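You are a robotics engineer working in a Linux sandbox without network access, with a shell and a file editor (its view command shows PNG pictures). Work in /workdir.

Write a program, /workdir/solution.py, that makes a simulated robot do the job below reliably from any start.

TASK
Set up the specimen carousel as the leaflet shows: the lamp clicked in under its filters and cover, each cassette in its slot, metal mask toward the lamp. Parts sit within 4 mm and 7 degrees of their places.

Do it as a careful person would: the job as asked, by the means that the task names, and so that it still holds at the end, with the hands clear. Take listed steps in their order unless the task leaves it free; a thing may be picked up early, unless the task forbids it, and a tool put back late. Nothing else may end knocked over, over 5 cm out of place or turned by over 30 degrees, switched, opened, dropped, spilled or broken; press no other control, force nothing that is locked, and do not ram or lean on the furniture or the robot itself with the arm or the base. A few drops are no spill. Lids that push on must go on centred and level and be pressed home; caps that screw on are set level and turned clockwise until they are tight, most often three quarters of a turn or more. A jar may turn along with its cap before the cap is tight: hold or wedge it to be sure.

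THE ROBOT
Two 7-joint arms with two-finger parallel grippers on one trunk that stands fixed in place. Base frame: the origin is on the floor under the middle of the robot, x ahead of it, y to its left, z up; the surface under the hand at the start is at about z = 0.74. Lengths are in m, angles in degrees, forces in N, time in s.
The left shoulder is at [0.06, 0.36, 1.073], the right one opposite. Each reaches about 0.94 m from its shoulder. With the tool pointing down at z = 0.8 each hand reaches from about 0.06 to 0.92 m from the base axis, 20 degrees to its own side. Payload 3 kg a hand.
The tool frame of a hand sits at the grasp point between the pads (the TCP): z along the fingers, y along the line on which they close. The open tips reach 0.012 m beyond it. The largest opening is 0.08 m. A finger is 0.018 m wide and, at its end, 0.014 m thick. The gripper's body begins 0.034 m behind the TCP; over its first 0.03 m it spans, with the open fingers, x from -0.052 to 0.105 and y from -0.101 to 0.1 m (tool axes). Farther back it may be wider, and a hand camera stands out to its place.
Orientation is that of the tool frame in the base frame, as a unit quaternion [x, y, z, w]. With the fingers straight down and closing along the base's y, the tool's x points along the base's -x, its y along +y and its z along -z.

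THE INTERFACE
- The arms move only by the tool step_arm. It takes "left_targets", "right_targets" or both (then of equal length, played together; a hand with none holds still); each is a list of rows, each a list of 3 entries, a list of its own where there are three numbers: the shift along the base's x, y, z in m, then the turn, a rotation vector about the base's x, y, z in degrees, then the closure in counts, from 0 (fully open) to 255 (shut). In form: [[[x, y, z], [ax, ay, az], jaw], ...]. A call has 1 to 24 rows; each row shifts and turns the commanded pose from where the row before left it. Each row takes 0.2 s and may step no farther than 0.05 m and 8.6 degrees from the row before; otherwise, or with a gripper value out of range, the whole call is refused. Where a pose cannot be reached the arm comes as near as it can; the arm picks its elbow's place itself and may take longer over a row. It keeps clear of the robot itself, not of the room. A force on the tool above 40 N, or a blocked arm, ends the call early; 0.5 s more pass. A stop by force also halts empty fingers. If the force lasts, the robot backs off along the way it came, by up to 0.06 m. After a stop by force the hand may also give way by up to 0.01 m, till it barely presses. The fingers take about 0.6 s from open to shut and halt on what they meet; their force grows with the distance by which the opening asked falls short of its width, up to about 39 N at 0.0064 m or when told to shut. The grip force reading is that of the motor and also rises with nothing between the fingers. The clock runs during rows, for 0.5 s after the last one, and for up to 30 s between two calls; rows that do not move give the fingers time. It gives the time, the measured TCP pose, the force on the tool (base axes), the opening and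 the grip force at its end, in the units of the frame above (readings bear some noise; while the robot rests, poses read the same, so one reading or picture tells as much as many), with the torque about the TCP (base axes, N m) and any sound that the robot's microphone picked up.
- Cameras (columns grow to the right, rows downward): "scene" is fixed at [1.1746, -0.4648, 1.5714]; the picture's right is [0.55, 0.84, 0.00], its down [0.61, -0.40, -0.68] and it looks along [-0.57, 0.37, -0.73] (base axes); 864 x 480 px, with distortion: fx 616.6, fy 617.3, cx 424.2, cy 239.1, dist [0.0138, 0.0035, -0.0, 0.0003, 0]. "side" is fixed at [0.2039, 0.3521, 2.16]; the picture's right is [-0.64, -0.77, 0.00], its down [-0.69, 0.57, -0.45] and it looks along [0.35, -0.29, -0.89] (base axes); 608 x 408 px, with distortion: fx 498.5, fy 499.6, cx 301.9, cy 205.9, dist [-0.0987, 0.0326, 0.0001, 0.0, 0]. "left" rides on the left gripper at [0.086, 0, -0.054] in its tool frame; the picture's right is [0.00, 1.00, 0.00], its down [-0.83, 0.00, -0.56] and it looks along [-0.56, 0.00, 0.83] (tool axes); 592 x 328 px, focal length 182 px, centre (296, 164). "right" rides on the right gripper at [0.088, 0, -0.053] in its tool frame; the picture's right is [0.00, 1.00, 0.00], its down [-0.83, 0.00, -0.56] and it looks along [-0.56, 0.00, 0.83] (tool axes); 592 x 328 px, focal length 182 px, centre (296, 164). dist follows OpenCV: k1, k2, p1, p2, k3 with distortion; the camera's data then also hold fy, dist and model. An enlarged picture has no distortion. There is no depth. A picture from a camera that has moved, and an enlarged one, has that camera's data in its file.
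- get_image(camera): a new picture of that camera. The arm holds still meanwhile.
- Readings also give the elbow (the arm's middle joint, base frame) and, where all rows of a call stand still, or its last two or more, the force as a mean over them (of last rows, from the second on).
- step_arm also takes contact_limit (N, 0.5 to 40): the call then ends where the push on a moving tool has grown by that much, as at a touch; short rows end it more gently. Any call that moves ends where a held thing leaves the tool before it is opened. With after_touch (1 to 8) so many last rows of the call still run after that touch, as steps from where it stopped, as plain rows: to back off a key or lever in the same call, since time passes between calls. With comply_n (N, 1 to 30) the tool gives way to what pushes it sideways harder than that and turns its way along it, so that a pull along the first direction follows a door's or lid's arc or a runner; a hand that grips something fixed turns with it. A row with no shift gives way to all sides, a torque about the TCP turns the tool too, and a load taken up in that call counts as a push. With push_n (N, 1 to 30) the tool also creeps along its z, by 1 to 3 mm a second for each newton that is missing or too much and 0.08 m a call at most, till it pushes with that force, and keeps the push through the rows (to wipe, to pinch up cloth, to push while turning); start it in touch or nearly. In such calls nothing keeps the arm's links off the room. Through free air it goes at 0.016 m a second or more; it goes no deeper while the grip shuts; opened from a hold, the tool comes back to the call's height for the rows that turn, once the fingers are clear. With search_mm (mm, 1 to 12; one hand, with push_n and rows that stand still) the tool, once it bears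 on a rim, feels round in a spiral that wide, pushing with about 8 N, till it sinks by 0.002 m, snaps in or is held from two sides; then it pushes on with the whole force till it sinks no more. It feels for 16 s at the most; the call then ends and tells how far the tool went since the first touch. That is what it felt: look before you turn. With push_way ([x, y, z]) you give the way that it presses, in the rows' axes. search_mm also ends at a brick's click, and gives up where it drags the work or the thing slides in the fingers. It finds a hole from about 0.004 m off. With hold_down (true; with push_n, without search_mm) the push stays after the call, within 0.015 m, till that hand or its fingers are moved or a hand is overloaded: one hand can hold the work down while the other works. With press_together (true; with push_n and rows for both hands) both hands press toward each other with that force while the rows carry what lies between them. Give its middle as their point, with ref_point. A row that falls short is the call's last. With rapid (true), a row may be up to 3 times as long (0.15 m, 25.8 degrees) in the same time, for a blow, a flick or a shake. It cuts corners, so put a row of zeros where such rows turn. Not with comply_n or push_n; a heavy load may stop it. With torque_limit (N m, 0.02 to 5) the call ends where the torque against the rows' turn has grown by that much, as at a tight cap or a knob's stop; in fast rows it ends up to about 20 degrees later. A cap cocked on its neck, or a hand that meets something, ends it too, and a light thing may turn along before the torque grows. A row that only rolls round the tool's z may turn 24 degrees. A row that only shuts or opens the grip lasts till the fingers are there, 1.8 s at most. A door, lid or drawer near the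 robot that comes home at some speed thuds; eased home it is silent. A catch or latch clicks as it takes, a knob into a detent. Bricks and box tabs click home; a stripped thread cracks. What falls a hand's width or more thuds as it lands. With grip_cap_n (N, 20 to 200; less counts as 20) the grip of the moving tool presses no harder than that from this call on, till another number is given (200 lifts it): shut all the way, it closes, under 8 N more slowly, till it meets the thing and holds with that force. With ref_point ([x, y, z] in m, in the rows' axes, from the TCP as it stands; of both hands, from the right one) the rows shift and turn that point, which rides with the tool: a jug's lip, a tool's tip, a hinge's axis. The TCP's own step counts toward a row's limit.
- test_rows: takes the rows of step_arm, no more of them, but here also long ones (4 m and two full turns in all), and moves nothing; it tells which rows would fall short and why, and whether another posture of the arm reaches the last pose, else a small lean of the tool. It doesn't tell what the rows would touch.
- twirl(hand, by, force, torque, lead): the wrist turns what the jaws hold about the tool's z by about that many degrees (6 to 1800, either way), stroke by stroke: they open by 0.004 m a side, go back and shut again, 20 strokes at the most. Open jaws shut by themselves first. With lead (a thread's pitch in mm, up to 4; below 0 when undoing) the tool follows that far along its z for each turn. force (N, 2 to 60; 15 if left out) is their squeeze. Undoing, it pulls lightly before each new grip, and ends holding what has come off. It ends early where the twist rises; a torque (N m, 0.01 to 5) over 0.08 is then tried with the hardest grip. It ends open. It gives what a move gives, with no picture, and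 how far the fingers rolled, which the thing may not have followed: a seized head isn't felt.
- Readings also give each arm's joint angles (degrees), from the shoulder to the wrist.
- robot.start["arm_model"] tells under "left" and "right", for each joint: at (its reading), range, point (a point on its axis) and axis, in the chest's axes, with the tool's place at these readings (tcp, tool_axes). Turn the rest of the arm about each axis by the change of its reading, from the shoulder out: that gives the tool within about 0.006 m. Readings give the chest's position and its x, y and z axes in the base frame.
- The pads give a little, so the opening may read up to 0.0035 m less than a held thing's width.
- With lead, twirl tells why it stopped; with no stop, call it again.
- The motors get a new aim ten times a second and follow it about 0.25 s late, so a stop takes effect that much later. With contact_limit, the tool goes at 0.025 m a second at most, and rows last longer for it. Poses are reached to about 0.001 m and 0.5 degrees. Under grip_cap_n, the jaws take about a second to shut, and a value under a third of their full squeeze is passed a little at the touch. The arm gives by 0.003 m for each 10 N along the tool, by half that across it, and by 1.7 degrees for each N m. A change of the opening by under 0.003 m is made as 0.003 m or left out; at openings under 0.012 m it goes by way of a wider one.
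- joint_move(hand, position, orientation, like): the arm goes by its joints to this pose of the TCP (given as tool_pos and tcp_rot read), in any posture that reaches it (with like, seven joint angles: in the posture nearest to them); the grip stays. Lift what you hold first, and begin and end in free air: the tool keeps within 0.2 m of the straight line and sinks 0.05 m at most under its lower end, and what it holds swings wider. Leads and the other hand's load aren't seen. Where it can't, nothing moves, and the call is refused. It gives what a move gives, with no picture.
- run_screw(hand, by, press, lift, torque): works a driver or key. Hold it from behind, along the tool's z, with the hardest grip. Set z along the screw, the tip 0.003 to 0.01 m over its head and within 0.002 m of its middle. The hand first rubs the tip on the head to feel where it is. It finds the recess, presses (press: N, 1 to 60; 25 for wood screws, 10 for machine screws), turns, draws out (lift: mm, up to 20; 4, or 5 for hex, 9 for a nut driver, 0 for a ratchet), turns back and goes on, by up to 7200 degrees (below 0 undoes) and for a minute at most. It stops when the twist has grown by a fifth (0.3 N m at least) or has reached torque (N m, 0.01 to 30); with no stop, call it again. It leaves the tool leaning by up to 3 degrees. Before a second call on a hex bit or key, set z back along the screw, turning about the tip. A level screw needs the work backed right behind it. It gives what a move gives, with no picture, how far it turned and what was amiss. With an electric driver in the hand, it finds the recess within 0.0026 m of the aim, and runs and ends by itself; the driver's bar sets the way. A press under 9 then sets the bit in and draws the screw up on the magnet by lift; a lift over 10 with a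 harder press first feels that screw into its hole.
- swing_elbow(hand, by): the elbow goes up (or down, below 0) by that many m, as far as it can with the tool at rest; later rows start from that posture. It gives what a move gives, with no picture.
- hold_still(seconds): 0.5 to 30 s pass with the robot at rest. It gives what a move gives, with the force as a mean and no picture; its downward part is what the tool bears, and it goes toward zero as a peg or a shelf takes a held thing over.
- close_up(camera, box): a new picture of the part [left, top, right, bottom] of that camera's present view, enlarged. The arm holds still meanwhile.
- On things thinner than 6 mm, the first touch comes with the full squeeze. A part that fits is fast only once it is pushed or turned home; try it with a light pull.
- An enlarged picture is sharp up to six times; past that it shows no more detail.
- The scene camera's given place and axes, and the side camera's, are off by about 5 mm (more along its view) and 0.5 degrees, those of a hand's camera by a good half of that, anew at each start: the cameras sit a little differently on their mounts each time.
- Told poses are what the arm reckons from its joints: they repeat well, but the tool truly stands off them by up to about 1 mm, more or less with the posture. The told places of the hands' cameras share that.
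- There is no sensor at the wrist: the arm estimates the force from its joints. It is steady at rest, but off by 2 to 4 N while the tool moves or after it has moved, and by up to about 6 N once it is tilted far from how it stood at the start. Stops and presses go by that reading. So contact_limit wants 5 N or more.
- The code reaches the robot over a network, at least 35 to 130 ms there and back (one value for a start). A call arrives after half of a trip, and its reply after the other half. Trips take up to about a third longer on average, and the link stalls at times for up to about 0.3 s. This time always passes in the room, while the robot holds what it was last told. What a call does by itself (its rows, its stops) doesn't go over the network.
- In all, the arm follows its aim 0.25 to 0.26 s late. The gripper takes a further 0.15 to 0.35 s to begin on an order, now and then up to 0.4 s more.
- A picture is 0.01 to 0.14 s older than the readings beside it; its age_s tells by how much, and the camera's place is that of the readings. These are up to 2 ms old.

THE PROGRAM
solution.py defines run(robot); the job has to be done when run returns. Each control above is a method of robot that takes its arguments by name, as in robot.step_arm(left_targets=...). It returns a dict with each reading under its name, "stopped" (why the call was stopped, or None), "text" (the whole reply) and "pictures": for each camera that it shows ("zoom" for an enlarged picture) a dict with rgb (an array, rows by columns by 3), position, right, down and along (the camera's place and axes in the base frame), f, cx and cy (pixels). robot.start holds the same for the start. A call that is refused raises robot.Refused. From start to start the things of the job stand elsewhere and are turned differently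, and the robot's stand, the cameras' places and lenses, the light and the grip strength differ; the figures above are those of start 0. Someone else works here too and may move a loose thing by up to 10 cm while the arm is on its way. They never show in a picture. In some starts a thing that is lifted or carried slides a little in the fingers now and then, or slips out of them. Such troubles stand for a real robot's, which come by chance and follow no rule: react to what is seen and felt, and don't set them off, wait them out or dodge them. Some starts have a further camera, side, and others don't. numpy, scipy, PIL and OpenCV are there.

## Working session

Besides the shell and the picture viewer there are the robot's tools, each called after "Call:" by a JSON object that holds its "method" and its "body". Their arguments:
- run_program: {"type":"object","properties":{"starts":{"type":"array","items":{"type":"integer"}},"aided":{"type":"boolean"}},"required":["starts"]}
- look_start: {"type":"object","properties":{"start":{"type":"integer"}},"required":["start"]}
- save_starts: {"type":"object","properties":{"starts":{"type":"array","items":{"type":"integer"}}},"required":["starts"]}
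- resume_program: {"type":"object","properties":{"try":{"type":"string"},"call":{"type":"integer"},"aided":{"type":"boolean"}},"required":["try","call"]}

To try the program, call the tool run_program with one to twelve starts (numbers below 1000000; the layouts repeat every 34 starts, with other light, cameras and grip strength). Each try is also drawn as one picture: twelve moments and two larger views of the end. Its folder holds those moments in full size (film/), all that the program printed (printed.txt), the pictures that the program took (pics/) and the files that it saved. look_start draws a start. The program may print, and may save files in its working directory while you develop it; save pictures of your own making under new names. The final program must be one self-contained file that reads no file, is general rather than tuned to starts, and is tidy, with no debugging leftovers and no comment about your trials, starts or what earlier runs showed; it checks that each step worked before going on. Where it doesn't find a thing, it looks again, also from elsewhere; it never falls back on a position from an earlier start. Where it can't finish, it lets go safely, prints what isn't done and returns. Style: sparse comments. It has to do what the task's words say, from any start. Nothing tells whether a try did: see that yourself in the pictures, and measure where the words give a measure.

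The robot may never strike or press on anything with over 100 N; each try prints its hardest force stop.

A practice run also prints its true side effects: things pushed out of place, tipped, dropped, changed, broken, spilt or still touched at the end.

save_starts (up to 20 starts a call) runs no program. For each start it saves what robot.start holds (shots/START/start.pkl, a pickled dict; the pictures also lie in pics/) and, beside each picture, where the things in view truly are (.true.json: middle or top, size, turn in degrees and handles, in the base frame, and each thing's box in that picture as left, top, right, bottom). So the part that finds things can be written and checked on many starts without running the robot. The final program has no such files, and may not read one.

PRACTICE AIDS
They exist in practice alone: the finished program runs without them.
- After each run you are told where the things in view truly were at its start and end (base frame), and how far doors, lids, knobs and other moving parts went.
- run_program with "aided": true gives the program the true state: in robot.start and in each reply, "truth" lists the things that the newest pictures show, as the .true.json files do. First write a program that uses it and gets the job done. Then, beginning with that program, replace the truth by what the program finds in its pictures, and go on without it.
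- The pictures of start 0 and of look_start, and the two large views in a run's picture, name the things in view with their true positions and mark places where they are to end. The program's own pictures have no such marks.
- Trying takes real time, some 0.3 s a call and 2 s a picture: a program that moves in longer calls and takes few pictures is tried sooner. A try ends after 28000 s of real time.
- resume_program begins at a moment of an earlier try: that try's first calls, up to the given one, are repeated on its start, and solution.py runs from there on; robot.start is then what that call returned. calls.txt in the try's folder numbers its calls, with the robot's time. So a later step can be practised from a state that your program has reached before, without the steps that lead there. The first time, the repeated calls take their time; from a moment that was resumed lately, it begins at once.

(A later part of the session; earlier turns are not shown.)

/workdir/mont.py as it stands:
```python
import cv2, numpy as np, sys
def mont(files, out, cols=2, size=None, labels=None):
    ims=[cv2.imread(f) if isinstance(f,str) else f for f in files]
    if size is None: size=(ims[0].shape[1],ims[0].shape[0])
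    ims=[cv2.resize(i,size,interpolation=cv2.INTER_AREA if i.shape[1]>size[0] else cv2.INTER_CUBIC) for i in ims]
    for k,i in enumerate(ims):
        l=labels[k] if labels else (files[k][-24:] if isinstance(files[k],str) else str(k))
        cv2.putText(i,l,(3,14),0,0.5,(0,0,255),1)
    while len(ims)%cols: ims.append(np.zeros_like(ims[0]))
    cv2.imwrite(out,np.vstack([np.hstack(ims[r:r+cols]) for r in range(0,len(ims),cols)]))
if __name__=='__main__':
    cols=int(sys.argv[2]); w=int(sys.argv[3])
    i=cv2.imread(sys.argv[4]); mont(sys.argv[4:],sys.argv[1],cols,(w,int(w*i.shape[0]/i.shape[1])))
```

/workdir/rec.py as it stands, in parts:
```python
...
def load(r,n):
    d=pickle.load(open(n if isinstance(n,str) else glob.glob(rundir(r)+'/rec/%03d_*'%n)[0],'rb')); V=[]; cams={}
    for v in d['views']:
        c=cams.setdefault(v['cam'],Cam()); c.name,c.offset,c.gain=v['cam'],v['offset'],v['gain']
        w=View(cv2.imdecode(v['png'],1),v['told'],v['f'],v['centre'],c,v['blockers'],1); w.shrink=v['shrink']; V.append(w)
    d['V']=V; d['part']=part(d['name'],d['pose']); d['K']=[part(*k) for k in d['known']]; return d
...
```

Call:
{"method": "run_program", "body": {"starts": [172,177,206,211,170,171,173,174,175,179,180,185], "aided": true}}

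```text
start 172: the program ran to its end; ended at 1606 s after 1247 calls; force stops 0; side effects: gs tee was pushed out of place; picture: runs/046_start172/film.png
truly, at the start (base frame, m): specimen carousel middle [0.68, -0.093, 0.769], turned -167.0 degrees; panel cassette middle [0.494, 0.223, 0.76], turned 94.0 degrees; swatch cassette middle [0.657, 0.164, 0.756], turned 144.0 degrees; swatch cassette middle [0.757, 0.138, 0.754], turned -131.0 degrees; swatch cassette middle [0.526, 0.276, 0.756], turned 159.0 degrees; swatch cassette middle [0.484, 0.031, 0.746], turned -101.0 degrees; swatch cassette middle [0.55, 0.092, 0.753], turned 156.0 degrees; swatch cassette middle [0.629, 0.214, 0.765], turned 34.0 degrees; swatch cassette middle [0.645, 0.047, 0.758], turned 16.0 degrees; swatch cassette middle [0.791, 0.251, 0.75], turned 55.0 degrees; narrow filter middle [0.659, -0.315, 0.792], turned 52.0 degrees; wide filter middle [0.693, -0.407, 0.801], turned 88.0 degrees; lamp cover middle [0.547, -0.308, 0.759], turned 78.0 degrees; xenon lamp middle [0.588, -0.403, 0.791], turned 88.0 degrees; teal t-shirt middle [0.571, 0.396, 0.771], its own corners (two of the hem, then the upper outer ends) [[0.56, 0.428, 0.749], [0.554, 0.402, 0.741], [0.486, 0.335, 0.741], [0.672, 0.423, 0.742]], the middle of its top edge [0.588, 0.352, 0.742], 22% lying open; parts tray middle [0.615, 0.16, 0.75], turned 78.0 degrees
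truly, at the end (base frame, m): specimen carousel middle [0.68, -0.093, 0.769], turned -167.0 degrees; panel cassette middle [0.638, -0.031, 0.83], turned 33.0 degrees; swatch cassette middle [0.609, -0.073, 0.83], turned 73.0 degrees; swatch cassette middle [0.611, -0.125, 0.83], turned 113.0 degrees; swatch cassette middle [0.504, -0.144, 0.763], turned -127.0 degrees; swatch cassette middle [0.697, -0.168, 0.83], turned -167.0 degrees; swatch cassette middle [0.74, -0.14, 0.83], turned -127.0 degrees; swatch cassette middle [0.756, -0.089, 0.83], turned -86.0 degrees; swatch cassette middle [0.735, -0.042, 0.83], turned -47.0 degrees; swatch cassette middle [0.688, -0.019, 0.83], turned -7.0 degrees; narrow filter middle [0.679, -0.094, 0.829], turned 69.0 degrees; wide filter middle [0.68, -0.095, 0.831], turned 95.0 degrees; lamp cover middle [0.68, -0.095, 0.893], turned 64.0 degrees; leaflet middle [0.364, -0.427, 0.873], turned 89.0 degrees
sim 1606 real 4431 cpu 337 troubles 10 OFF: yellow 157.9mm 80deg

start 177: the program ran to its end; ended at 1996 s after 1765 calls; force stops 0; side effects: gs tee was pushed out of place; picture: runs/046_start177/film.png
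truly, at the start (base frame, m): specimen carousel middle [0.638, 0.089, 0.769], turned 12.0 degrees; panel cassette middle [0.772, -0.121, 0.759], turned 71.0 degrees; swatch cassette middle [0.776, -0.187, 0.754], turned 32.0 degrees; swatch cassette middle [0.562, -0.103, 0.764], turned -173.0 degrees; swatch cassette middle [0.662, -0.278, 0.757], turned 1.0 degrees; swatch cassette middle [0.59, -0.206, 0.751], turned -160.0 degrees; swatch cassette middle [0.483, -0.137, 0.752], turned 119.0 degrees; swatch cassette middle [0.669, -0.241, 0.76], turned -9.0 degrees; swatch cassette middle [0.643, -0.124, 0.757], turned -84.0 degrees; swatch cassette middle [0.538, -0.294, 0.754], turned -46.0 degrees; narrow filter middle [0.669, 0.345, 0.792], turned -111.0 degrees; wide filter middle [0.535, 0.386, 0.801], turned -87.0 degrees; lamp cover middle [0.716, 0.265, 0.759], turned 38.0 degrees; xenon lamp middle [0.639, 0.392, 0.791], turned -87.0 degrees; parts tray middle [0.613, 0.335, 0.749], turned -87.0 degrees; teal t-shirt middle [0.679, -0.396, 0.771], its own corners (two of the hem, then the upper outer ends) [[0.69, -0.428, 0.749], [0.697, -0.402, 0.741], [0.764, -0.337, 0.741], [0.579, -0.423, 0.742]], the middle of its top edge [0.661, -0.352, 0.742], 22% lying open
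truly, at the end (base frame, m): specimen carousel middle [0.638, 0.089, 0.769], turned 12.0 degrees; panel cassette middle [0.676, 0.029, 0.83], turned -148.0 degrees; swatch cassette middle [0.674, 0.157, 0.83], turned -28.0 degrees; swatch cassette middle [0.621, 0.168, 0.83], turned 12.0 degrees; swatch cassette middle [0.578, 0.137, 0.83], turned 52.0 degrees; swatch cassette middle [0.562, 0.088, 0.83], turned 92.0 degrees; swatch cassette middle [0.581, 0.04, 0.83], turned 132.0 degrees; swatch cassette middle [0.627, 0.016, 0.83], turned 172.0 degrees; narrow filter middle [0.638, 0.091, 0.829], turned -137.0 degrees; wide filter middle [0.638, 0.09, 0.831], turned -142.0 degrees; lamp cover middle [0.638, 0.09, 0.893], turned 27.0 degrees
sim 1995 real 2536 cpu 393 troubles 14 OFF: black 3.6mm 4deg, green 4.0mm 4deg, purple 3.3mm 4deg

start 206: the program ran to its end; ended at 1083 s after 894 calls; force stops 0; side effects: none; picture: runs/046_start206/film.png
truly, at the start (base frame, m): specimen carousel middle [0.68, -0.092, 0.769], turned -167.0 degrees; panel cassette middle [0.494, 0.223, 0.76], turned 94.0 degrees; swatch cassette middle [0.657, 0.164, 0.756], turned 144.0 degrees; swatch cassette middle [0.756, 0.139, 0.754], turned -131.0 degrees; swatch cassette middle [0.526, 0.276, 0.756], turned 159.0 degrees; swatch cassette middle [0.484, 0.031, 0.746], turned -101.0 degrees; swatch cassette middle [0.55, 0.092, 0.753], turned 156.0 degrees; swatch cassette middle [0.628, 0.214, 0.765], turned 34.0 degrees; swatch cassette middle [0.645, 0.047, 0.758], turned 16.0 degrees; swatch cassette middle [0.791, 0.251, 0.75], turned 55.0 degrees; narrow filter middle [0.66, -0.315, 0.792], turned 52.0 degrees; wide filter middle [0.693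, -0.407, 0.801], turned 88.0 degrees; lamp cover middle [0.547, -0.307, 0.759], turned 78.0 degrees; xenon lamp middle [0.588, -0.403, 0.791], turned 88.0 degrees; parts tray middle [0.615, 0.16, 0.75], turned 78.0 degrees; teal t-shirt middle [0.571, 0.396, 0.771], its own corners (two of the hem, then the upper outer ends) [[0.56, 0.428, 0.749], [0.553, 0.402, 0.741], [0.486, 0.336, 0.741], [0.671, 0.423, 0.742]], the middle of its top edge [0.588, 0.352, 0.742], 22% lying open
truly, at the end (base frame, m): specimen carousel middle [0.68, -0.092, 0.769], turned -167.0 degrees; panel cassette middle [0.639, -0.031, 0.83], turned 33.0 degrees; swatch cassette middle [0.609, -0.072, 0.83], turned 73.0 degrees; swatch cassette middle [0.61, -0.124, 0.83], turned 113.0 degrees; swatch cassette middle [0.646, -0.162, 0.83], turned 154.0 degrees; swatch cassette middle [0.698, -0.168, 0.83], turned -167.0 degrees; swatch cassette middle [0.741, -0.139, 0.83], turned -126.0 degrees; swatch cassette middle [0.756, -0.09, 0.83], turned -87.0 degrees; swatch cassette middle [0.735, -0.042, 0.83], turned -47.0 degrees; swatch cassette middle [0.689, -0.019, 0.83], turned -7.0 degrees; narrow filter middle [0.68, -0.094, 0.829], turned 84.0 degrees; wide filter middle [0.68, -0.094, 0.831], turned 114.0 degrees; lamp cover middle [0.68, -0.094, 0.893], turned 51.0 degrees; leaflet middle [0.364, -0.427, 0.873], turned 89.0 degrees
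sim 1082 real 1789 cpu 130 troubles 1 ALL IN PLACE

start 211: the program ran to its end; ended at 990 s after 760 calls; force stops 0; side effects: none; picture: runs/046_start211/film.png
truly, at the start (base frame, m): specimen carousel middle [0.638, 0.089, 0.769], turned 12.0 degrees; panel cassette middle [0.772, -0.121, 0.759], turned 71.0 degrees; swatch cassette middle [0.776, -0.187, 0.754], turned 32.0 degrees; swatch cassette middle [0.562, -0.103, 0.764], turned -173.0 degrees; swatch cassette middle [0.662, -0.278, 0.757], turned 1.0 degrees; swatch cassette middle [0.59, -0.206, 0.751], turned -160.0 degrees; swatch cassette middle [0.483, -0.137, 0.752], turned 119.0 degrees; swatch cassette middle [0.669, -0.241, 0.76], turned -9.0 degrees; swatch cassette middle [0.643, -0.124, 0.757], turned -84.0 degrees; swatch cassette middle [0.538, -0.294, 0.754], turned -46.0 degrees; narrow filter middle [0.669, 0.345, 0.792], turned -111.0 degrees; wide filter middle [0.535, 0.386, 0.801], turned -87.0 degrees; lamp cover middle [0.716, 0.265, 0.759], turned 38.0 degrees; xenon lamp middle [0.639, 0.392, 0.791], turned -87.0 degrees; teal t-shirt middle [0.679, -0.396, 0.771], its own corners (two of the hem, then the upper outer ends) [[0.69, -0.428, 0.749], [0.697, -0.402, 0.741], [0.764, -0.337, 0.741], [0.579, -0.423, 0.742]], the middle of its top edge [0.661, -0.352, 0.742], 22% lying open; parts tray middle [0.635, -0.16, 0.75], turned -90.0 degrees
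truly, at the end (base frame, m): specimen carousel middle [0.638, 0.089, 0.769], turned 12.0 degrees; panel cassette middle [0.678, 0.026, 0.83], turned -148.0 degrees; swatch cassette middle [0.71, 0.066, 0.83], turned -108.0 degrees; swatch cassette middle [0.709, 0.119, 0.83], turned -68.0 degrees; swatch cassette middle [0.674, 0.157, 0.83], turned -28.0 degrees; swatch cassette middle [0.623, 0.165, 0.83], turned 11.0 degrees; swatch cassette middle [0.578, 0.137, 0.83], turned 52.0 degrees; swatch cassette middle [0.562, 0.088, 0.83], turned 92.0 degrees; swatch cassette middle [0.581, 0.04, 0.83], turned 132.0 degrees; swatch cassette middle [0.627, 0.015, 0.83], turned 172.0 degrees; narrow filter middle [0.638, 0.09, 0.829], turned -122.0 degrees; wide filter middle [0.638, 0.091, 0.831], turned -137.0 degrees; lamp cover middle [0.637, 0.091, 0.893], turned 3.0 degrees; xenon lamp middle [0.638, 0.09, 0.83], turned -140.0 degrees
sim 990 real 1350 cpu 120 troubles 0 ALL IN PLACE

start 170: the program ran to its end; ended at 1142 s after 951 calls; force stops 0; side effects: none; picture: runs/046_start170/film.png
truly, at the start (base frame, m): specimen carousel middle [0.655, -0.04, 0.769], turned -84.0 degrees; panel cassette middle [0.747, -0.379, 0.754], turned -174.0 degrees; swatch cassette middle [0.619, -0.453, 0.757], turned -167.0 degrees; swatch cassette middle [0.762, -0.315, 0.764], turned 106.0 degrees; swatch cassette middle [0.681, -0.243, 0.753], turned -16.0 degrees; swatch cassette middle [0.618, -0.185, 0.752], turned -104.0 degrees; swatch cassette middle [0.515, -0.226, 0.756], turned 171.0 degrees; swatch cassette middle [0.778, -0.238, 0.752], turned 167.0 degrees; swatch cassette middle [0.589, -0.292, 0.751], turned 13.0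 degrees; swatch cassette middle [0.521, -0.454, 0.753], turned 15.0 degrees; narrow filter middle [0.661, 0.171, 0.792], turned -41.0 degrees; wide filter middle [0.405, 0.194, 0.796], turned -100.0 degrees; lamp cover middle [0.734, 0.17, 0.759], turned -1.0 degrees; xenon lamp middle [0.665, 0.255, 0.791], turned -90.0 degrees; parts tray middle [0.632, -0.32, 0.75], turned -90.0 degrees; parts tray middle [0.635, 0.2, 0.749], turned -90.0 degrees
truly, at the end (base frame, m): specimen carousel middle [0.655, -0.04, 0.769], turned -84.0 degrees; panel cassette middle [0.589, -0.072, 0.83], turned 115.0 degrees; swatch cassette middle [0.625, -0.108, 0.83], turned 156.0 degrees; swatch cassette middle [0.677, -0.113, 0.83], turned -164.0 degrees; swatch cassette middle [0.719, -0.082, 0.83], turned -124.0 degrees; swatch cassette middle [0.732, -0.032, 0.83], turned -84.0 degrees; swatch cassette middle [0.71, 0.014, 0.83], turned -45.0 degrees; swatch cassette middle [0.663, 0.036, 0.83], turned -4.0 degrees; swatch cassette middle [0.613, 0.022, 0.83], turned 35.0 degrees; swatch cassette middle [0.584, -0.021, 0.83], turned 76.0 degrees; narrow filter middle [0.657, -0.04, 0.829], turned -55.0 degrees; wide filter middle [0.657, -0.04, 0.831], turned -121.0 degrees; lamp cover middle [0.658, -0.04, 0.893], turned -26.0 degrees; xenon lamp middle [0.657, -0.039, 0.83], turned -130.0 degrees
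sim 1142 real 1350 cpu 158 troubles 2 ALL IN PLACE

start 171: the program ran to its end; ended at 1092 s after 853 calls; force stops 0; side effects: none; picture: runs/046_start171/film.png
truly, at the start (base frame, m): specimen carousel middle [0.655, 0.03, 0.769], turned 8.0 degrees; panel cassette middle [0.709, 0.291, 0.751], turned 11.0 degrees; swatch cassette middle [0.592, 0.46, 0.763], turned -18.0 degrees; swatch cassette middle [0.724, 0.176, 0.754], turned 55.0 degrees; swatch cassette middle [0.514, 0.375, 0.751], turned 168.0 degrees; swatch cassette middle [0.598, 0.352, 0.758], turned -80.0 degrees; swatch cassette middle [0.779, 0.336, 0.754], turned -1.0 degrees; swatch cassette middle [0.623, 0.262, 0.751], turned 12.0 degrees; swatch cassette middle [0.72, 0.222, 0.801], turned 145.0 degrees; swatch cassette middle [0.857, 0.373, 0.746], turned 24.0 degrees; narrow filter middle [0.675, -0.17, 0.792], turned -137.0 degrees; wide filter middle [0.74, -0.255, 0.801], turned 90.0 degrees; lamp cover middle [0.56, -0.267, 0.759], turned -84.0 degrees; xenon lamp middle [0.635, -0.255, 0.791], turned 90.0 degrees; leaflet middle [0.409, -0.255, 0.873], turned 90.0 degrees; parts tray middle [0.665, -0.2, 0.749], turned 90.0 degrees
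truly, at the end (base frame, m): specimen carousel middle [0.655, 0.03, 0.769], turned 8.0 degrees; panel cassette middle [0.691, -0.035, 0.83], turned -152.0 degrees; swatch cassette middle [0.725, 0.004, 0.83], turned -111.0 degrees; swatch cassette middle [0.727, 0.056, 0.83], turned -72.0 degrees; swatch cassette middle [0.694, 0.096, 0.83], turned -32.0 degrees; swatch cassette middle [0.644, 0.107, 0.83], turned 9.0 degrees; swatch cassette middle [0.598, 0.082, 0.83], turned 48.0 degrees; swatch cassette middle [0.579, 0.034, 0.83], turned 89.0 degrees; swatch cassette middle [0.596, -0.016, 0.83], turned 129.0 degrees; swatch cassette middle [0.64, -0.043, 0.83], turned 169.0 degrees; narrow filter middle [0.656, 0.032, 0.829], turned -128.0 degrees; wide filter middle [0.656, 0.032, 0.831], turned 108.0 degrees; lamp cover middle [0.656, 0.032, 0.893], turned -96.0 degrees; leaflet middle [0.409, -0.255, 0.873], turned 90.0 degrees
sim 1091 real 1215 cpu 132 troubles 1 ALL IN PLACE

start 173: the program ran to its end; ended at 1746 s after 1337 calls; force stops 0; side effects: none; picture: runs/046_start173/film.png
truly, at the start (base frame, m): specimen carousel middle [0.725, -0.055, 0.769], turned -90.0 degrees; panel cassette middle [0.763, -0.264, 0.761], turned 67.0 degrees; swatch cassette middle [0.781, -0.217, 0.753], turned -161.0 degrees; swatch cassette middle [0.65, -0.235, 0.801], turned -90.0 degrees; swatch cassette middle [0.727, -0.391, 0.765], turned -159.0 degrees; swatch cassette middle [0.876, -0.211, 0.752], turned -175.0 degrees; swatch cassette middle [0.739, -0.442, 0.757], turned -130.0 degrees; swatch cassette middle [0.685, -0.351, 0.755], turned -14.0 degrees; swatch cassette middle [0.842, -0.326, 0.76], turned 111.0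 degrees; swatch cassette middle [0.589, -0.425, 0.752], turned 29.0 degrees; narrow filter middle [0.783, 0.078, 0.787], turned 13.0 degrees; wide filter middle [0.559, 0.226, 0.796], turned -100.0 degrees; lamp cover middle [0.776, 0.235, 0.759], turned -87.0 degrees; xenon lamp middle [0.742, 0.29, 0.791], turned -88.0 degrees; parts tray middle [0.735, -0.31, 0.75], turned -90.0 degrees; teal t-shirt middle [0.779, -0.547, 0.77], its own corners (two of the hem, then the upper outer ends) [[0.79, -0.578, 0.748], [0.797, -0.552, 0.741], [0.867, -0.488, 0.741], [0.679, -0.573, 0.742]], the middle of its top edge [0.762, -0.503, 0.742], 22% lying open
truly, at the end (base frame, m): specimen carousel middle [0.725, -0.055, 0.769], turned -90.0 degrees; panel cassette middle [0.655, -0.081, 0.83], turned 110.0 degrees; swatch cassette middle [0.688, -0.121, 0.83], turned 150.0 degrees; swatch cassette middle [0.739, -0.13, 0.83], turned -170.0 degrees; swatch cassette middle [0.785, -0.104, 0.83], turned -130.0 degrees; swatch cassette middle [0.904, -0.217, 0.746], turned 155.0 degrees; swatch cassette middle [0.784, -0.007, 0.83], turned -50.0 degrees; swatch cassette middle [0.739, 0.02, 0.83], turned -10.0 degrees; swatch cassette middle [0.688, 0.01, 0.83], turned 30.0 degrees; swatch cassette middle [0.655, -0.029, 0.83], turned 70.0 degrees; narrow filter middle [0.726, -0.056, 0.829], turned -109.0 degrees; wide filter middle [0.727, -0.055, 0.831], turned -127.0 degrees; lamp cover middle [0.727, -0.056, 0.893], turned -107.0 degrees; xenon lamp middle [0.726, -0.055, 0.83], turned -73.0 degrees
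sim 1746 real 2034 cpu 534 troubles 14 OFF: purple 208.8mm 115deg

start 174: the program ran to its end; ended at 1104 s after 864 calls; force stops 0; side effects: none; picture: runs/046_start174/film.png
truly, at the start (base frame, m): specimen carousel middle [0.745, -0.023, 0.769], turned 88.0 degrees; panel cassette middle [0.697, 0.285, 0.753], turned -16.0 degrees; swatch cassette middle [0.58, 0.168, 0.76], turned -113.0 degrees; swatch cassette middle [0.715, 0.201, 0.765], turned 54.0 degrees; swatch cassette middle [0.561, 0.31, 0.765], turned -131.0 degrees; swatch cassette middle [0.598, 0.211, 0.761], turned 49.0 degrees; swatch cassette middle [0.706, 0.147, 0.753], turned 152.0 degrees; swatch cassette middle [0.526, 0.094, 0.754], turned -85.0 degrees; swatch cassette middle [0.513, 0.306, 0.751], turned 161.0 degrees; swatch cassette middle [0.737, 0.306, 0.765], turned -169.0 degrees; narrow filter middle [0.704, -0.429, 0.787], turned 94.0 degrees; wide filter middle [0.889, -0.288, 0.796], turned -165.0 degrees; lamp cover middle [0.572, -0.248, 0.759], turned 94.0 degrees; xenon lamp middle [0.635, -0.355, 0.791], turned 90.0 degrees; leaflet middle [0.408, -0.322, 0.873], turned 89.0 degrees; parts tray middle [0.665, -0.3, 0.749], turned 90.0 degrees
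truly, at the end (base frame, m): specimen carousel middle [0.745, -0.023, 0.769], turned 88.0 degrees; panel cassette middle [0.815, 0.001, 0.83], turned -71.0 degrees; swatch cassette middle [0.783, 0.042, 0.83], turned -32.0 degrees; swatch cassette middle [0.732, 0.052, 0.83], turned 9.0 degrees; swatch cassette middle [0.686, 0.027, 0.83], turned 48.0 degrees; swatch cassette middle [0.667, -0.021, 0.83], turned 89.0 degrees; swatch cassette middle [0.684, -0.07, 0.83], turned 129.0 degrees; swatch cassette middle [0.728, -0.097, 0.83], turned 168.0 degrees; swatch cassette middle [0.779, -0.089, 0.83], turned -152.0 degrees; swatch cassette middle [0.813, -0.051, 0.83], turned -112.0 degrees; narrow filter middle [0.744, -0.023, 0.829], turned 144.0 degrees; wide filter middle [0.743, -0.023, 0.831], turned -157.0 degrees; lamp cover middle [0.743, -0.023, 0.893], turned 106.0 degrees; leaflet middle [0.408, -0.322, 0.873], turned 89.0 degrees
sim 1103 real 1217 cpu 141 troubles 1 ALL IN PLACE

start 175: the program ran to its end; ended at 850 s after 729 calls; force stops 0; side effects: none; picture: runs/046_start175/film.png
truly, at the start (base frame, m): specimen carousel middle [0.701, 0.015, 0.769], turned -169.0 degrees; panel cassette middle [0.687, -0.336, 0.801], turned -90.0 degrees; swatch cassette middle [0.64, -0.172, 0.754], turned 11.0 degrees; swatch cassette middle [0.6, -0.185, 0.801], turned -90.0 degrees; swatch cassette middle [0.54, -0.293, 0.754], turned 63.0 degrees; swatch cassette middle [0.649, -0.291, 0.785], turned 51.0 degrees; swatch cassette middle [0.762, -0.218, 0.801], turned 126.0 degrees; swatch cassette middle [0.711, -0.297, 0.751], turned 179.0 degrees; swatch cassette middle [0.749, -0.266, 0.763], turned -137.0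 degrees; swatch cassette middle [0.6, -0.335, 0.801], turned -90.0 degrees; narrow filter middle [0.668, 0.229, 0.792], turned 14.0 degrees; wide filter middle [0.61, 0.305, 0.801], turned -90.0 degrees; lamp cover middle [0.642, 0.383, 0.755], turned 62.0 degrees; xenon lamp middle [0.715, 0.305, 0.791], turned -90.0 degrees; parts tray middle [0.685, -0.26, 0.75], turned -90.0 degrees; parts tray middle [0.685, 0.25, 0.749], turned -90.0 degrees
truly, at the end (base frame, m): specimen carousel middle [0.701, 0.015, 0.769], turned -169.0 degrees; panel cassette middle [0.663, 0.079, 0.83], turned 31.0 degrees; swatch cassette middle [0.629, 0.04, 0.83], turned 71.0 degrees; swatch cassette middle [0.63, -0.013, 0.83], turned 111.0 degrees; swatch cassette middle [0.665, -0.051, 0.83], turned 151.0 degrees; swatch cassette middle [0.715, -0.06, 0.83], turned -169.0 degrees; swatch cassette middle [0.759, -0.034, 0.83], turned -129.0 degrees; swatch cassette middle [0.777, 0.015, 0.83], turned -89.0 degrees; swatch cassette middle [0.758, 0.064, 0.83], turned -49.0 degrees; swatch cassette middle [0.713, 0.089, 0.83], turned -9.0 degrees; narrow filter middle [0.701, 0.013, 0.829], turned 28.0 degrees; wide filter middle [0.701, 0.014, 0.831], turned -75.0 degrees; lamp cover middle [0.701, 0.014, 0.893], turned 33.0 degrees; xenon lamp middle [0.701, 0.014, 0.83], turned -136.0 degrees
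sim 850 real 1031 cpu 124 troubles 0 ALL IN PLACE

start 179: the program ran to its end; ended at 1078 s after 846 calls; force stops 0; side effects: none; picture: runs/046_start179/film.png
truly, at the start (base frame, m): specimen carousel middle [0.673, -0.034, 0.769], turned -94.0 degrees; panel cassette middle [0.605, -0.176, 0.752], turned -106.0 degrees; swatch cassette middle [0.688, -0.207, 0.755], turned 146.0 degrees; swatch cassette middle [0.657, -0.237, 0.763], turned 84.0 degrees; swatch cassette middle [0.49, -0.343, 0.753], turned -104.0 degrees; swatch cassette middle [0.742, -0.242, 0.801], turned 149.0 degrees; swatch cassette middle [0.672, -0.334, 0.751], turned -12.0 degrees; swatch cassette middle [0.675, -0.453, 0.759], turned 34.0 degrees; swatch cassette middle [0.778, -0.411, 0.753], turned 27.0 degrees; swatch cassette middle [0.388, -0.393, 0.746], turned 4.0 degrees; narrow filter middle [0.727, 0.229, 0.792], turned 90.0 degrees; wide filter middle [0.566, 0.192, 0.801], turned -112.0 degrees; lamp cover middle [0.731, 0.124, 0.759], turned 51.0 degrees; xenon lamp middle [0.665, 0.256, 0.791], turned -93.0 degrees; parts tray middle [0.633, 0.202, 0.749], turned -93.0 degrees; leaflet middle [0.89, 0.255, 0.873], turned -90.0 degrees
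truly, at the end (base frame, m): specimen carousel middle [0.673, -0.034, 0.769], turned -94.0 degrees; panel cassette middle [0.601, -0.056, 0.83], turned 106.0 degrees; swatch cassette middle [0.632, -0.097, 0.83], turned 146.0 degrees; swatch cassette middle [0.683, -0.109, 0.83], turned -173.0 degrees; swatch cassette middle [0.729, -0.087, 0.83], turned -134.0 degrees; swatch cassette middle [0.75, -0.039, 0.83], turned -94.0 degrees; swatch cassette middle [0.736, 0.01, 0.83], turned -54.0 degrees; swatch cassette middle [0.692, 0.039, 0.83], turned -14.0 degrees; swatch cassette middle [0.641, 0.034, 0.83], turned 26.0 degrees; swatch cassette middle [0.605, -0.003, 0.83], turned 66.0 degrees; narrow filter middle [0.675, -0.034, 0.829], turned 76.0 degrees; wide filter middle [0.674, -0.034, 0.831], turned -162.0 degrees; lamp cover middle [0.674, -0.034, 0.893], turned 37.0 degrees; xenon lamp middle [0.674, -0.034, 0.83], turned -111.0 degrees
sim 1078 real 1233 cpu 147 troubles 0 ALL IN PLACE

start 180: the program ran to its end; ended at 1514 s after 1304 calls; force stops 0; side effects: none; picture: runs/046_start180/film.png
truly, at the start (base frame, m): specimen carousel middle [0.725, -0.005, 0.769], turned -90.0 degrees; panel cassette middle [0.766, -0.279, 0.76], turned 6.0 degrees; swatch cassette middle [0.673, -0.218, 0.758], turned 109.0 degrees; swatch cassette middle [0.758, -0.154, 0.755], turned 54.0 degrees; swatch cassette middle [0.82, -0.338, 0.802], turned -90.0 degrees; swatch cassette middle [0.593, -0.172, 0.754], turned -47.0 degrees; swatch cassette middle [0.849, -0.235, 0.754], turned -176.0 degrees; swatch cassette middle [0.878, -0.345, 0.753], turned 155.0 degrees; swatch cassette middle [0.8, -0.299, 0.759], turned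 89.0 degrees; swatch cassette middle [0.593, -0.313, 0.754], turned -41.0 degrees; narrow filter middle [0.638, 0.124, 0.787], turned 108.0 degrees; wide filter middle [0.66, 0.305, 0.801], turned -90.0 degrees; lamp cover middle [0.739, 0.233, 0.759], turned 26.0 degrees; xenon lamp middle [0.765, 0.305, 0.791], turned -90.0 degrees; parts tray middle [0.735, 0.25, 0.749], turned -90.0 degrees; parts tray middle [0.735, -0.26, 0.75], turned -90.0 degrees
truly, at the end (base frame, m): specimen carousel middle [0.725, -0.005, 0.769], turned -90.0 degrees; panel cassette middle [0.654, -0.031, 0.83], turned 110.0 degrees; swatch cassette middle [0.688, -0.07, 0.83], turned 150.0 degrees; swatch cassette middle [0.739, -0.08, 0.83], turned -170.0 degrees; swatch cassette middle [0.784, -0.053, 0.83], turned -130.0 degrees; swatch cassette middle [0.802, -0.005, 0.83], turned -90.0 degrees; swatch cassette middle [0.784, 0.044, 0.83], turned -50.0 degrees; swatch cassette middle [0.739, 0.07, 0.83], turned -10.0 degrees; swatch cassette middle [0.688, 0.06, 0.83], turned 30.0 degrees; swatch cassette middle [0.655, 0.021, 0.83], turned 70.0 degrees; narrow filter middle [0.726, -0.004, 0.829], turned 115.0 degrees; wide filter middle [0.726, -0.005, 0.831], turned -147.0 degrees; lamp cover middle [0.726, -0.005, 0.893], turned -6.0 degrees; xenon lamp middle [0.726, -0.005, 0.83], turned -96.0 degrees
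sim 1514 real 1760 cpu 307 troubles 3 ALL IN PLACE

start 185: the program ran to its end; ended at 1068 s after 870 calls; force stops 0; side effects: none; picture: runs/046_start185/film.png
truly, at the start (base frame, m): specimen carousel middle [0.628, 0.001, 0.769], turned -106.0 degrees; panel cassette middle [0.621, -0.4, 0.754], turned 40.0 degrees; swatch cassette middle [0.577, -0.205, 0.763], turned -104.0 degrees; swatch cassette middle [0.693, -0.37, 0.76], turned -4.0 degrees; swatch cassette middle [0.646, -0.398, 0.762], turned -40.0 degrees; swatch cassette middle [0.528, -0.245, 0.8], turned -80.0 degrees; swatch cassette middle [0.552, -0.26, 0.801], turned -90.0 degrees; swatch cassette middle [0.579, -0.254, 0.751], turned 173.0 degrees; swatch cassette middle [0.658, -0.179, 0.765], turned -92.0 degrees; swatch cassette middle [0.438, -0.366, 0.746], turned 179.0 degrees; narrow filter middle [0.711, 0.206, 0.792], turned -84.0 degrees; wide filter middle [0.465, 0.272, 0.796], turned 86.0 degrees; lamp cover middle [0.637, 0.21, 0.759], turned -37.0 degrees; xenon lamp middle [0.665, 0.305, 0.791], turned -90.0 degrees; parts tray middle [0.635, -0.26, 0.75], turned -90.0 degrees; teal t-shirt middle [0.678, -0.497, 0.77], its own corners (two of the hem, then the upper outer ends) [[0.69, -0.528, 0.748], [0.697, -0.502, 0.741], [0.764, -0.437, 0.741], [0.579, -0.523, 0.741]], the middle of its top edge [0.663, -0.453, 0.741], 21% lying open
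truly, at the end (base frame, m): specimen carousel middle [0.628, 0.001, 0.769], turned -106.0 degrees; panel cassette middle [0.553, -0.003, 0.83], turned 93.0 degrees; swatch cassette middle [0.575, -0.052, 0.83], turned 134.0 degrees; swatch cassette middle [0.621, -0.075, 0.83], turned 174.0 degrees; swatch cassette middle [0.671, -0.063, 0.83], turned -146.0 degrees; swatch cassette middle [0.702, -0.021, 0.83], turned -106.0 degrees; swatch cassette middle [0.698, 0.031, 0.83], turned -66.0 degrees; swatch cassette middle [0.663, 0.069, 0.83], turned -26.0 degrees; swatch cassette middle [0.611, 0.074, 0.83], turned 14.0 degrees; swatch cassette middle [0.568, 0.046, 0.83], turned 54.0 degrees; narrow filter middle [0.629, 0.001, 0.829], turned -109.0 degrees; wide filter middle [0.629, 0.001, 0.831], turned 34.0 degrees; lamp cover middle [0.629, 0.001, 0.893], turned -75.0 degrees; xenon lamp middle [0.629, 0.001, 0.83], turned -130.0 degrees
sim 1067 real 1397 cpu 179 troubles 3 ALL IN PLACE
```

```bash
cd /workdir; P='MOVE|!!|PUSH|put_down|trails|False|REFUSED|look_for|way_out|STOP'; for s in 172 177; do echo == $s; grep -E "$P" runs/046_start$s/log.txt | cut -c1-112 | awk '/MOVE.*yellow/{f=1} f' | head -34; done
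```

```text
== 172
 654.8 MOVE #594 yellow cassette []
 689.5     way_out [ 0.  0. 20.] [ 20.  -45.8   0. ]
 700.6     trails_cloth True
 731.5     trails_cloth True
 759.3     trails_cloth True
 792.5     trails_cloth True
 813.1 !! the yellow cassette slipped out of the left hand
 814.3 MOVE #698 yellow cassette []
 952.6 !! the fingers have cloth along with the yellow cassette
 956.6 MOVE #827 yellow cassette []
 972.7     look_for yellow cassette off 3 mm 3 deg roll 9 err [ 0.3 -0.8  0.6] tilt 86.0/86 yaw 0.3 rack [614.5 
1019.3     way_out [ 0.  0. 20.] [-23.4  44.2   0. ]
1030.3     trails_cloth True
1057.2     trails_cloth True
1069.9     trails_cloth True
1085.3     trails_cloth True
1118.8     trails_cloth True
1149.9     trails_cloth False
1160.0 !! the yellow cassette slipped out of the right hand
1161.1 MOVE #928 yellow cassette []
1200.0     way_out [0. 0. 3.] [-39.1  31.2   0. ]
1209.9     trails_cloth True
1226.0 !! no clear way for the right arm
1238.3     trails_cloth True
1251.4 !! no clear way for the right arm
1253.9     trails_cloth True
1267.6 !! no clear way for the right arm
1269.5     trails_cloth True
1282.9 !! no clear way for the right arm
1285.2     trails_cloth True
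1300.4     trails_cloth True
1314.8 !! no clear way for the right arm
1318.2     trails_cloth True
1325.9 !! the yellow cassette is caught in the cloth
== 177
 699.0 MOVE #570 yellow cassette []
 699.0 MOVE #570 blue cassette ['yellow cassette']
 730.3   put_down True
 744.5     way_out [0. 0. 8.] [16.7 17.2  0. ]
 754.1     trails_cloth True
 788.7     trails_cloth False
 864.2 MOVE #683 teal cassette []
 884.7     look_for teal cassette off 6 mm 7 deg roll -11 err [-0.2 -0.3 -0.1] tilt 95.2/95 yaw -0.3 rack [ 636.
 945.0 MOVE #765 pink cassette []
 968.7   PUSH #777 right pink cassette roll 27 [  3.    8.6 127.1] [ -0.4  -0.2 -35. ] lean 9 rack [ 636.4 -157.
 998.4     look_for pink cassette off 5 mm 5 deg roll 24 err [ 1.  -0.2  0. ] tilt 90.0/90 yaw -0.4 rack [ 609.3
1025.0     grasp left 36.3/31.0 False
1025.0 !! the fingers missed the pink cassette
1028.9 MOVE #835 pink cassette []
1040.5 !! the fingers missed the pink cassette
1043.1 MOVE #845 pink cassette []
1108.8     way_out [ 0.  0. 20.] [  1.8 -50.    0. ]
1111.9 !! the pink cassette slipped out of the right hand
1115.8 MOVE #911 pink cassette []
1162.4     way_out [ 0.  0. 14.] [-18.2 -15.7   0. ]
1174.3     trails_cloth False
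1224.8 MOVE #1004 blue cassette []
1397.1 !! the green cassette wasn't found
1412.5 !! the carousel isn't where it was
1420.4 !! the right arm fell short: out of reach
1428.2 !! no clear way for the left arm
1428.2 MOVE #1193 green cassette []
1519.6 !! the carousel wasn't found
1519.6 MOVE #1306 green cassette []
1634.1 !! the carousel wasn't found
1634.1 MOVE #1419 green cassette []
1742.0 !! the carousel wasn't found
1742.0 MOVE #1532 green cassette []
1843.6 !! the carousel wasn't found
```

```bash
cd /workdir && P='MOVE|!!|PUSH|put_down|trails|False|REFUSED|look_for|way_out|STOP|close_on.*purple'; grep -E "$P" runs/046_start173/log.txt | cut -c1-150 | head -44
```

```text
  72.8 MOVE #89 purple cassette ['carousel']
 113.0   PUSH #95 right purple cassette roll 22 [ 14.2  25.2 116.7] [-12.6 -32.7   0.4] lean 20 rack [ 735.  -310.4  750.2]
 155.9     look_for purple cassette off 5 mm 3 deg roll 13 err [ 1.   0.5 -1. ] tilt 92.1/92 yaw -0.2 rack [ 735.  -310.2  750.2]
 187.3   PUSH #153 right purple cassette roll 13 [ -5.5 -29.3   8. ] [ 4.1 19.6  0.1] lean 18 rack [ 735.  -310.2  750.2]
 214.6     look_for purple cassette off 6 mm 17 deg roll 19 err [ 1.9  0.3 -1.6] tilt 93.6/93 yaw -0.4 rack [ 734.9 -310.1  750.3]
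 332.3   PUSH #223 right purple cassette roll 18 [13.2 27.1 88.7] [-11.9 -32.9  -0.8] lean 22 rack [ 734.9 -310.1  750.3]
 365.7     look_for purple cassette off 13 mm 16 deg roll -0 err [ 0.9  0.  -1.4] tilt 89.7/89 yaw -0.4 rack [ 734.9 -310.1  750.3]
 365.7 !! no hand gets at the purple cassette
 365.7 MOVE #267 lamp []
 427.1 MOVE #295 narrow filter []
 460.5 MOVE #322 wide filter []
 501.7 MOVE #352 cover []
 537.7 MOVE #382 green cassette []
 579.4 MOVE #413 red cassette []
 579.4 MOVE #413 black cassette ['red cassette']
 609.6   put_down True
 673.0 MOVE #483 black cassette []
 738.2 MOVE #530 orange cassette []
 738.2 MOVE #530 yellow cassette ['orange cassette']
 773.3   put_down True
 811.4     way_out [ 0.  0. 14.] [-2.1 23.9  0. ]
 823.8     trails_cloth False
 895.6 MOVE #670 purple cassette []
 895.6 !! no hand gets at the purple cassette
 895.6 MOVE #670 purple cassette []
 945.6     look_for purple cassette off 2 mm 1 deg roll -1 err [ 1.1  0.1 -1.4] tilt 89.7/89 yaw -0.3 rack [ 735.  -310.   750.3]
 945.6 !! no hand gets at the purple cassette
 945.6 MOVE #708 purple cassette []
 995.5     look_for purple cassette off 0 mm 0 deg roll -0 err [ 0.8 -0.1 -1. ] tilt 89.7/89 yaw -0.4 rack [ 735.  -310.1  750.4]
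 995.5 !! no hand gets at the purple cassette
 995.5 MOVE #745 purple cassette []
1040.1     look_for purple cassette off 0 mm 0 deg roll -0 err [ 1.1  0.1 -1.3] tilt 89.7/89 yaw -0.2 rack [ 734.9 -310.   750.4]
1040.1 !! no hand gets at the purple cassette
1040.1 MOVE #782 purple cassette []
1088.3     look_for purple cassette off 0 mm 0 deg roll -0 err [ 1.1  0.  -1.6] tilt 89.7/89 yaw -0.4 rack [ 735.  -310.1  750.5]
1088.3 !! no hand gets at the purple cassette
1088.3 MOVE #819 purple cassette []
1139.9     look_for purple cassette off 1 mm 0 deg roll -0 err [ 0.8  0.1 -1.1] tilt 89.7/89 yaw -0.4 rack [ 735.  -309.9  750.5]
1139.9 !! no hand gets at the purple cassette
1139.9 MOVE #856 purple cassette []
1187.1     look_for purple cassette off 0 mm 0 deg roll -1 err [ 1.1 -0.  -1.5] tilt 89.7/89 yaw -0.4 rack [ 734.9 -310.1  750.5]
1187.1 !! no hand gets at the purple cassette
1187.1 MOVE #894 purple cassette []
1230.0     look_for purple cassette off 1 mm 0 deg roll -0 err [ 0.7  0.2 -1. ] tilt 89.9/89 yaw -0.5 rack [ 735.  -309.8  750.5]
```

```bash
cd /workdir && python3 mont.py v/a.png 3 520 $(ls runs/046_start172/rec/trail*.png | sort -V | head -6) && grep -n -E "step_arm stopped|joint_move stopped" runs/046_start172/log.txt | awk -F: '{split($2,a," "); if (a[1]>680 && a[1]<1160) print}' | cut -c1-230; python3 - <<'E'
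import glob,pickle,numpy as np
for r in ('046_start177',):
  last=None
  for f in sorted(glob.glob('runs/%s/rec/[0-9]*.pkl'%r)):
    for t in pickle.load(open(f,'rb'))['truth']:
        if 'shirt' in t['name'] and (last is None or np.abs(np.array(t['centre'])-last).max()>0.004): last=np.array(t['centre']); print(f.split('/')[-1],t['centre'],t['neck'])
E
```

```text
208: 718.2    #655 step_arm stopped in row 11 (left hand): the force on the tool changed by as much as was asked; the  [] [array([ 0.5,  3.5, -5.2])]
210: 746.8    #669 step_arm stopped in row 10 (left hand): the force on the tool changed by as much as was asked; the  [] [array([ 1.3,  3.8, -5.9])]
212: 777.5    #682 step_arm stopped in row 18 (left hand): the force on the tool changed by as much as was asked; the  [] [array([  3.3,   8.8, -13. ])]
214: 809.9    #695 step_arm stopped in row 24 (left hand): the held thing left the tool; the commanded pose is now the ['heard: thud'] [array([-1.4, -1.2, -0.1])]
223: 946.3    #823 step_arm stopped in row 6 (right hand): the force on the tool changed by as much as was asked; the  [] [array([-0.8,  0.6,  0. ])]
232:1017.4    #870 step_arm stopped in row 6 (right hand): the force on the tool changed by as much as was asked; the  [] [array([ 0.7, -0.1, -2. ])]
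242:1158.8    #926 joint_move stopped (right hand): the held thing left the tool; the commanded pose is now the measured ['heard: thud'] []
030_sight_green.pkl [0.679, -0.396, 0.771] [0.661, -0.352, 0.742]
104_sight_load_yellow.pkl [0.708, 0.036, 0.817] [0.724, 0.095, 0.854]
```

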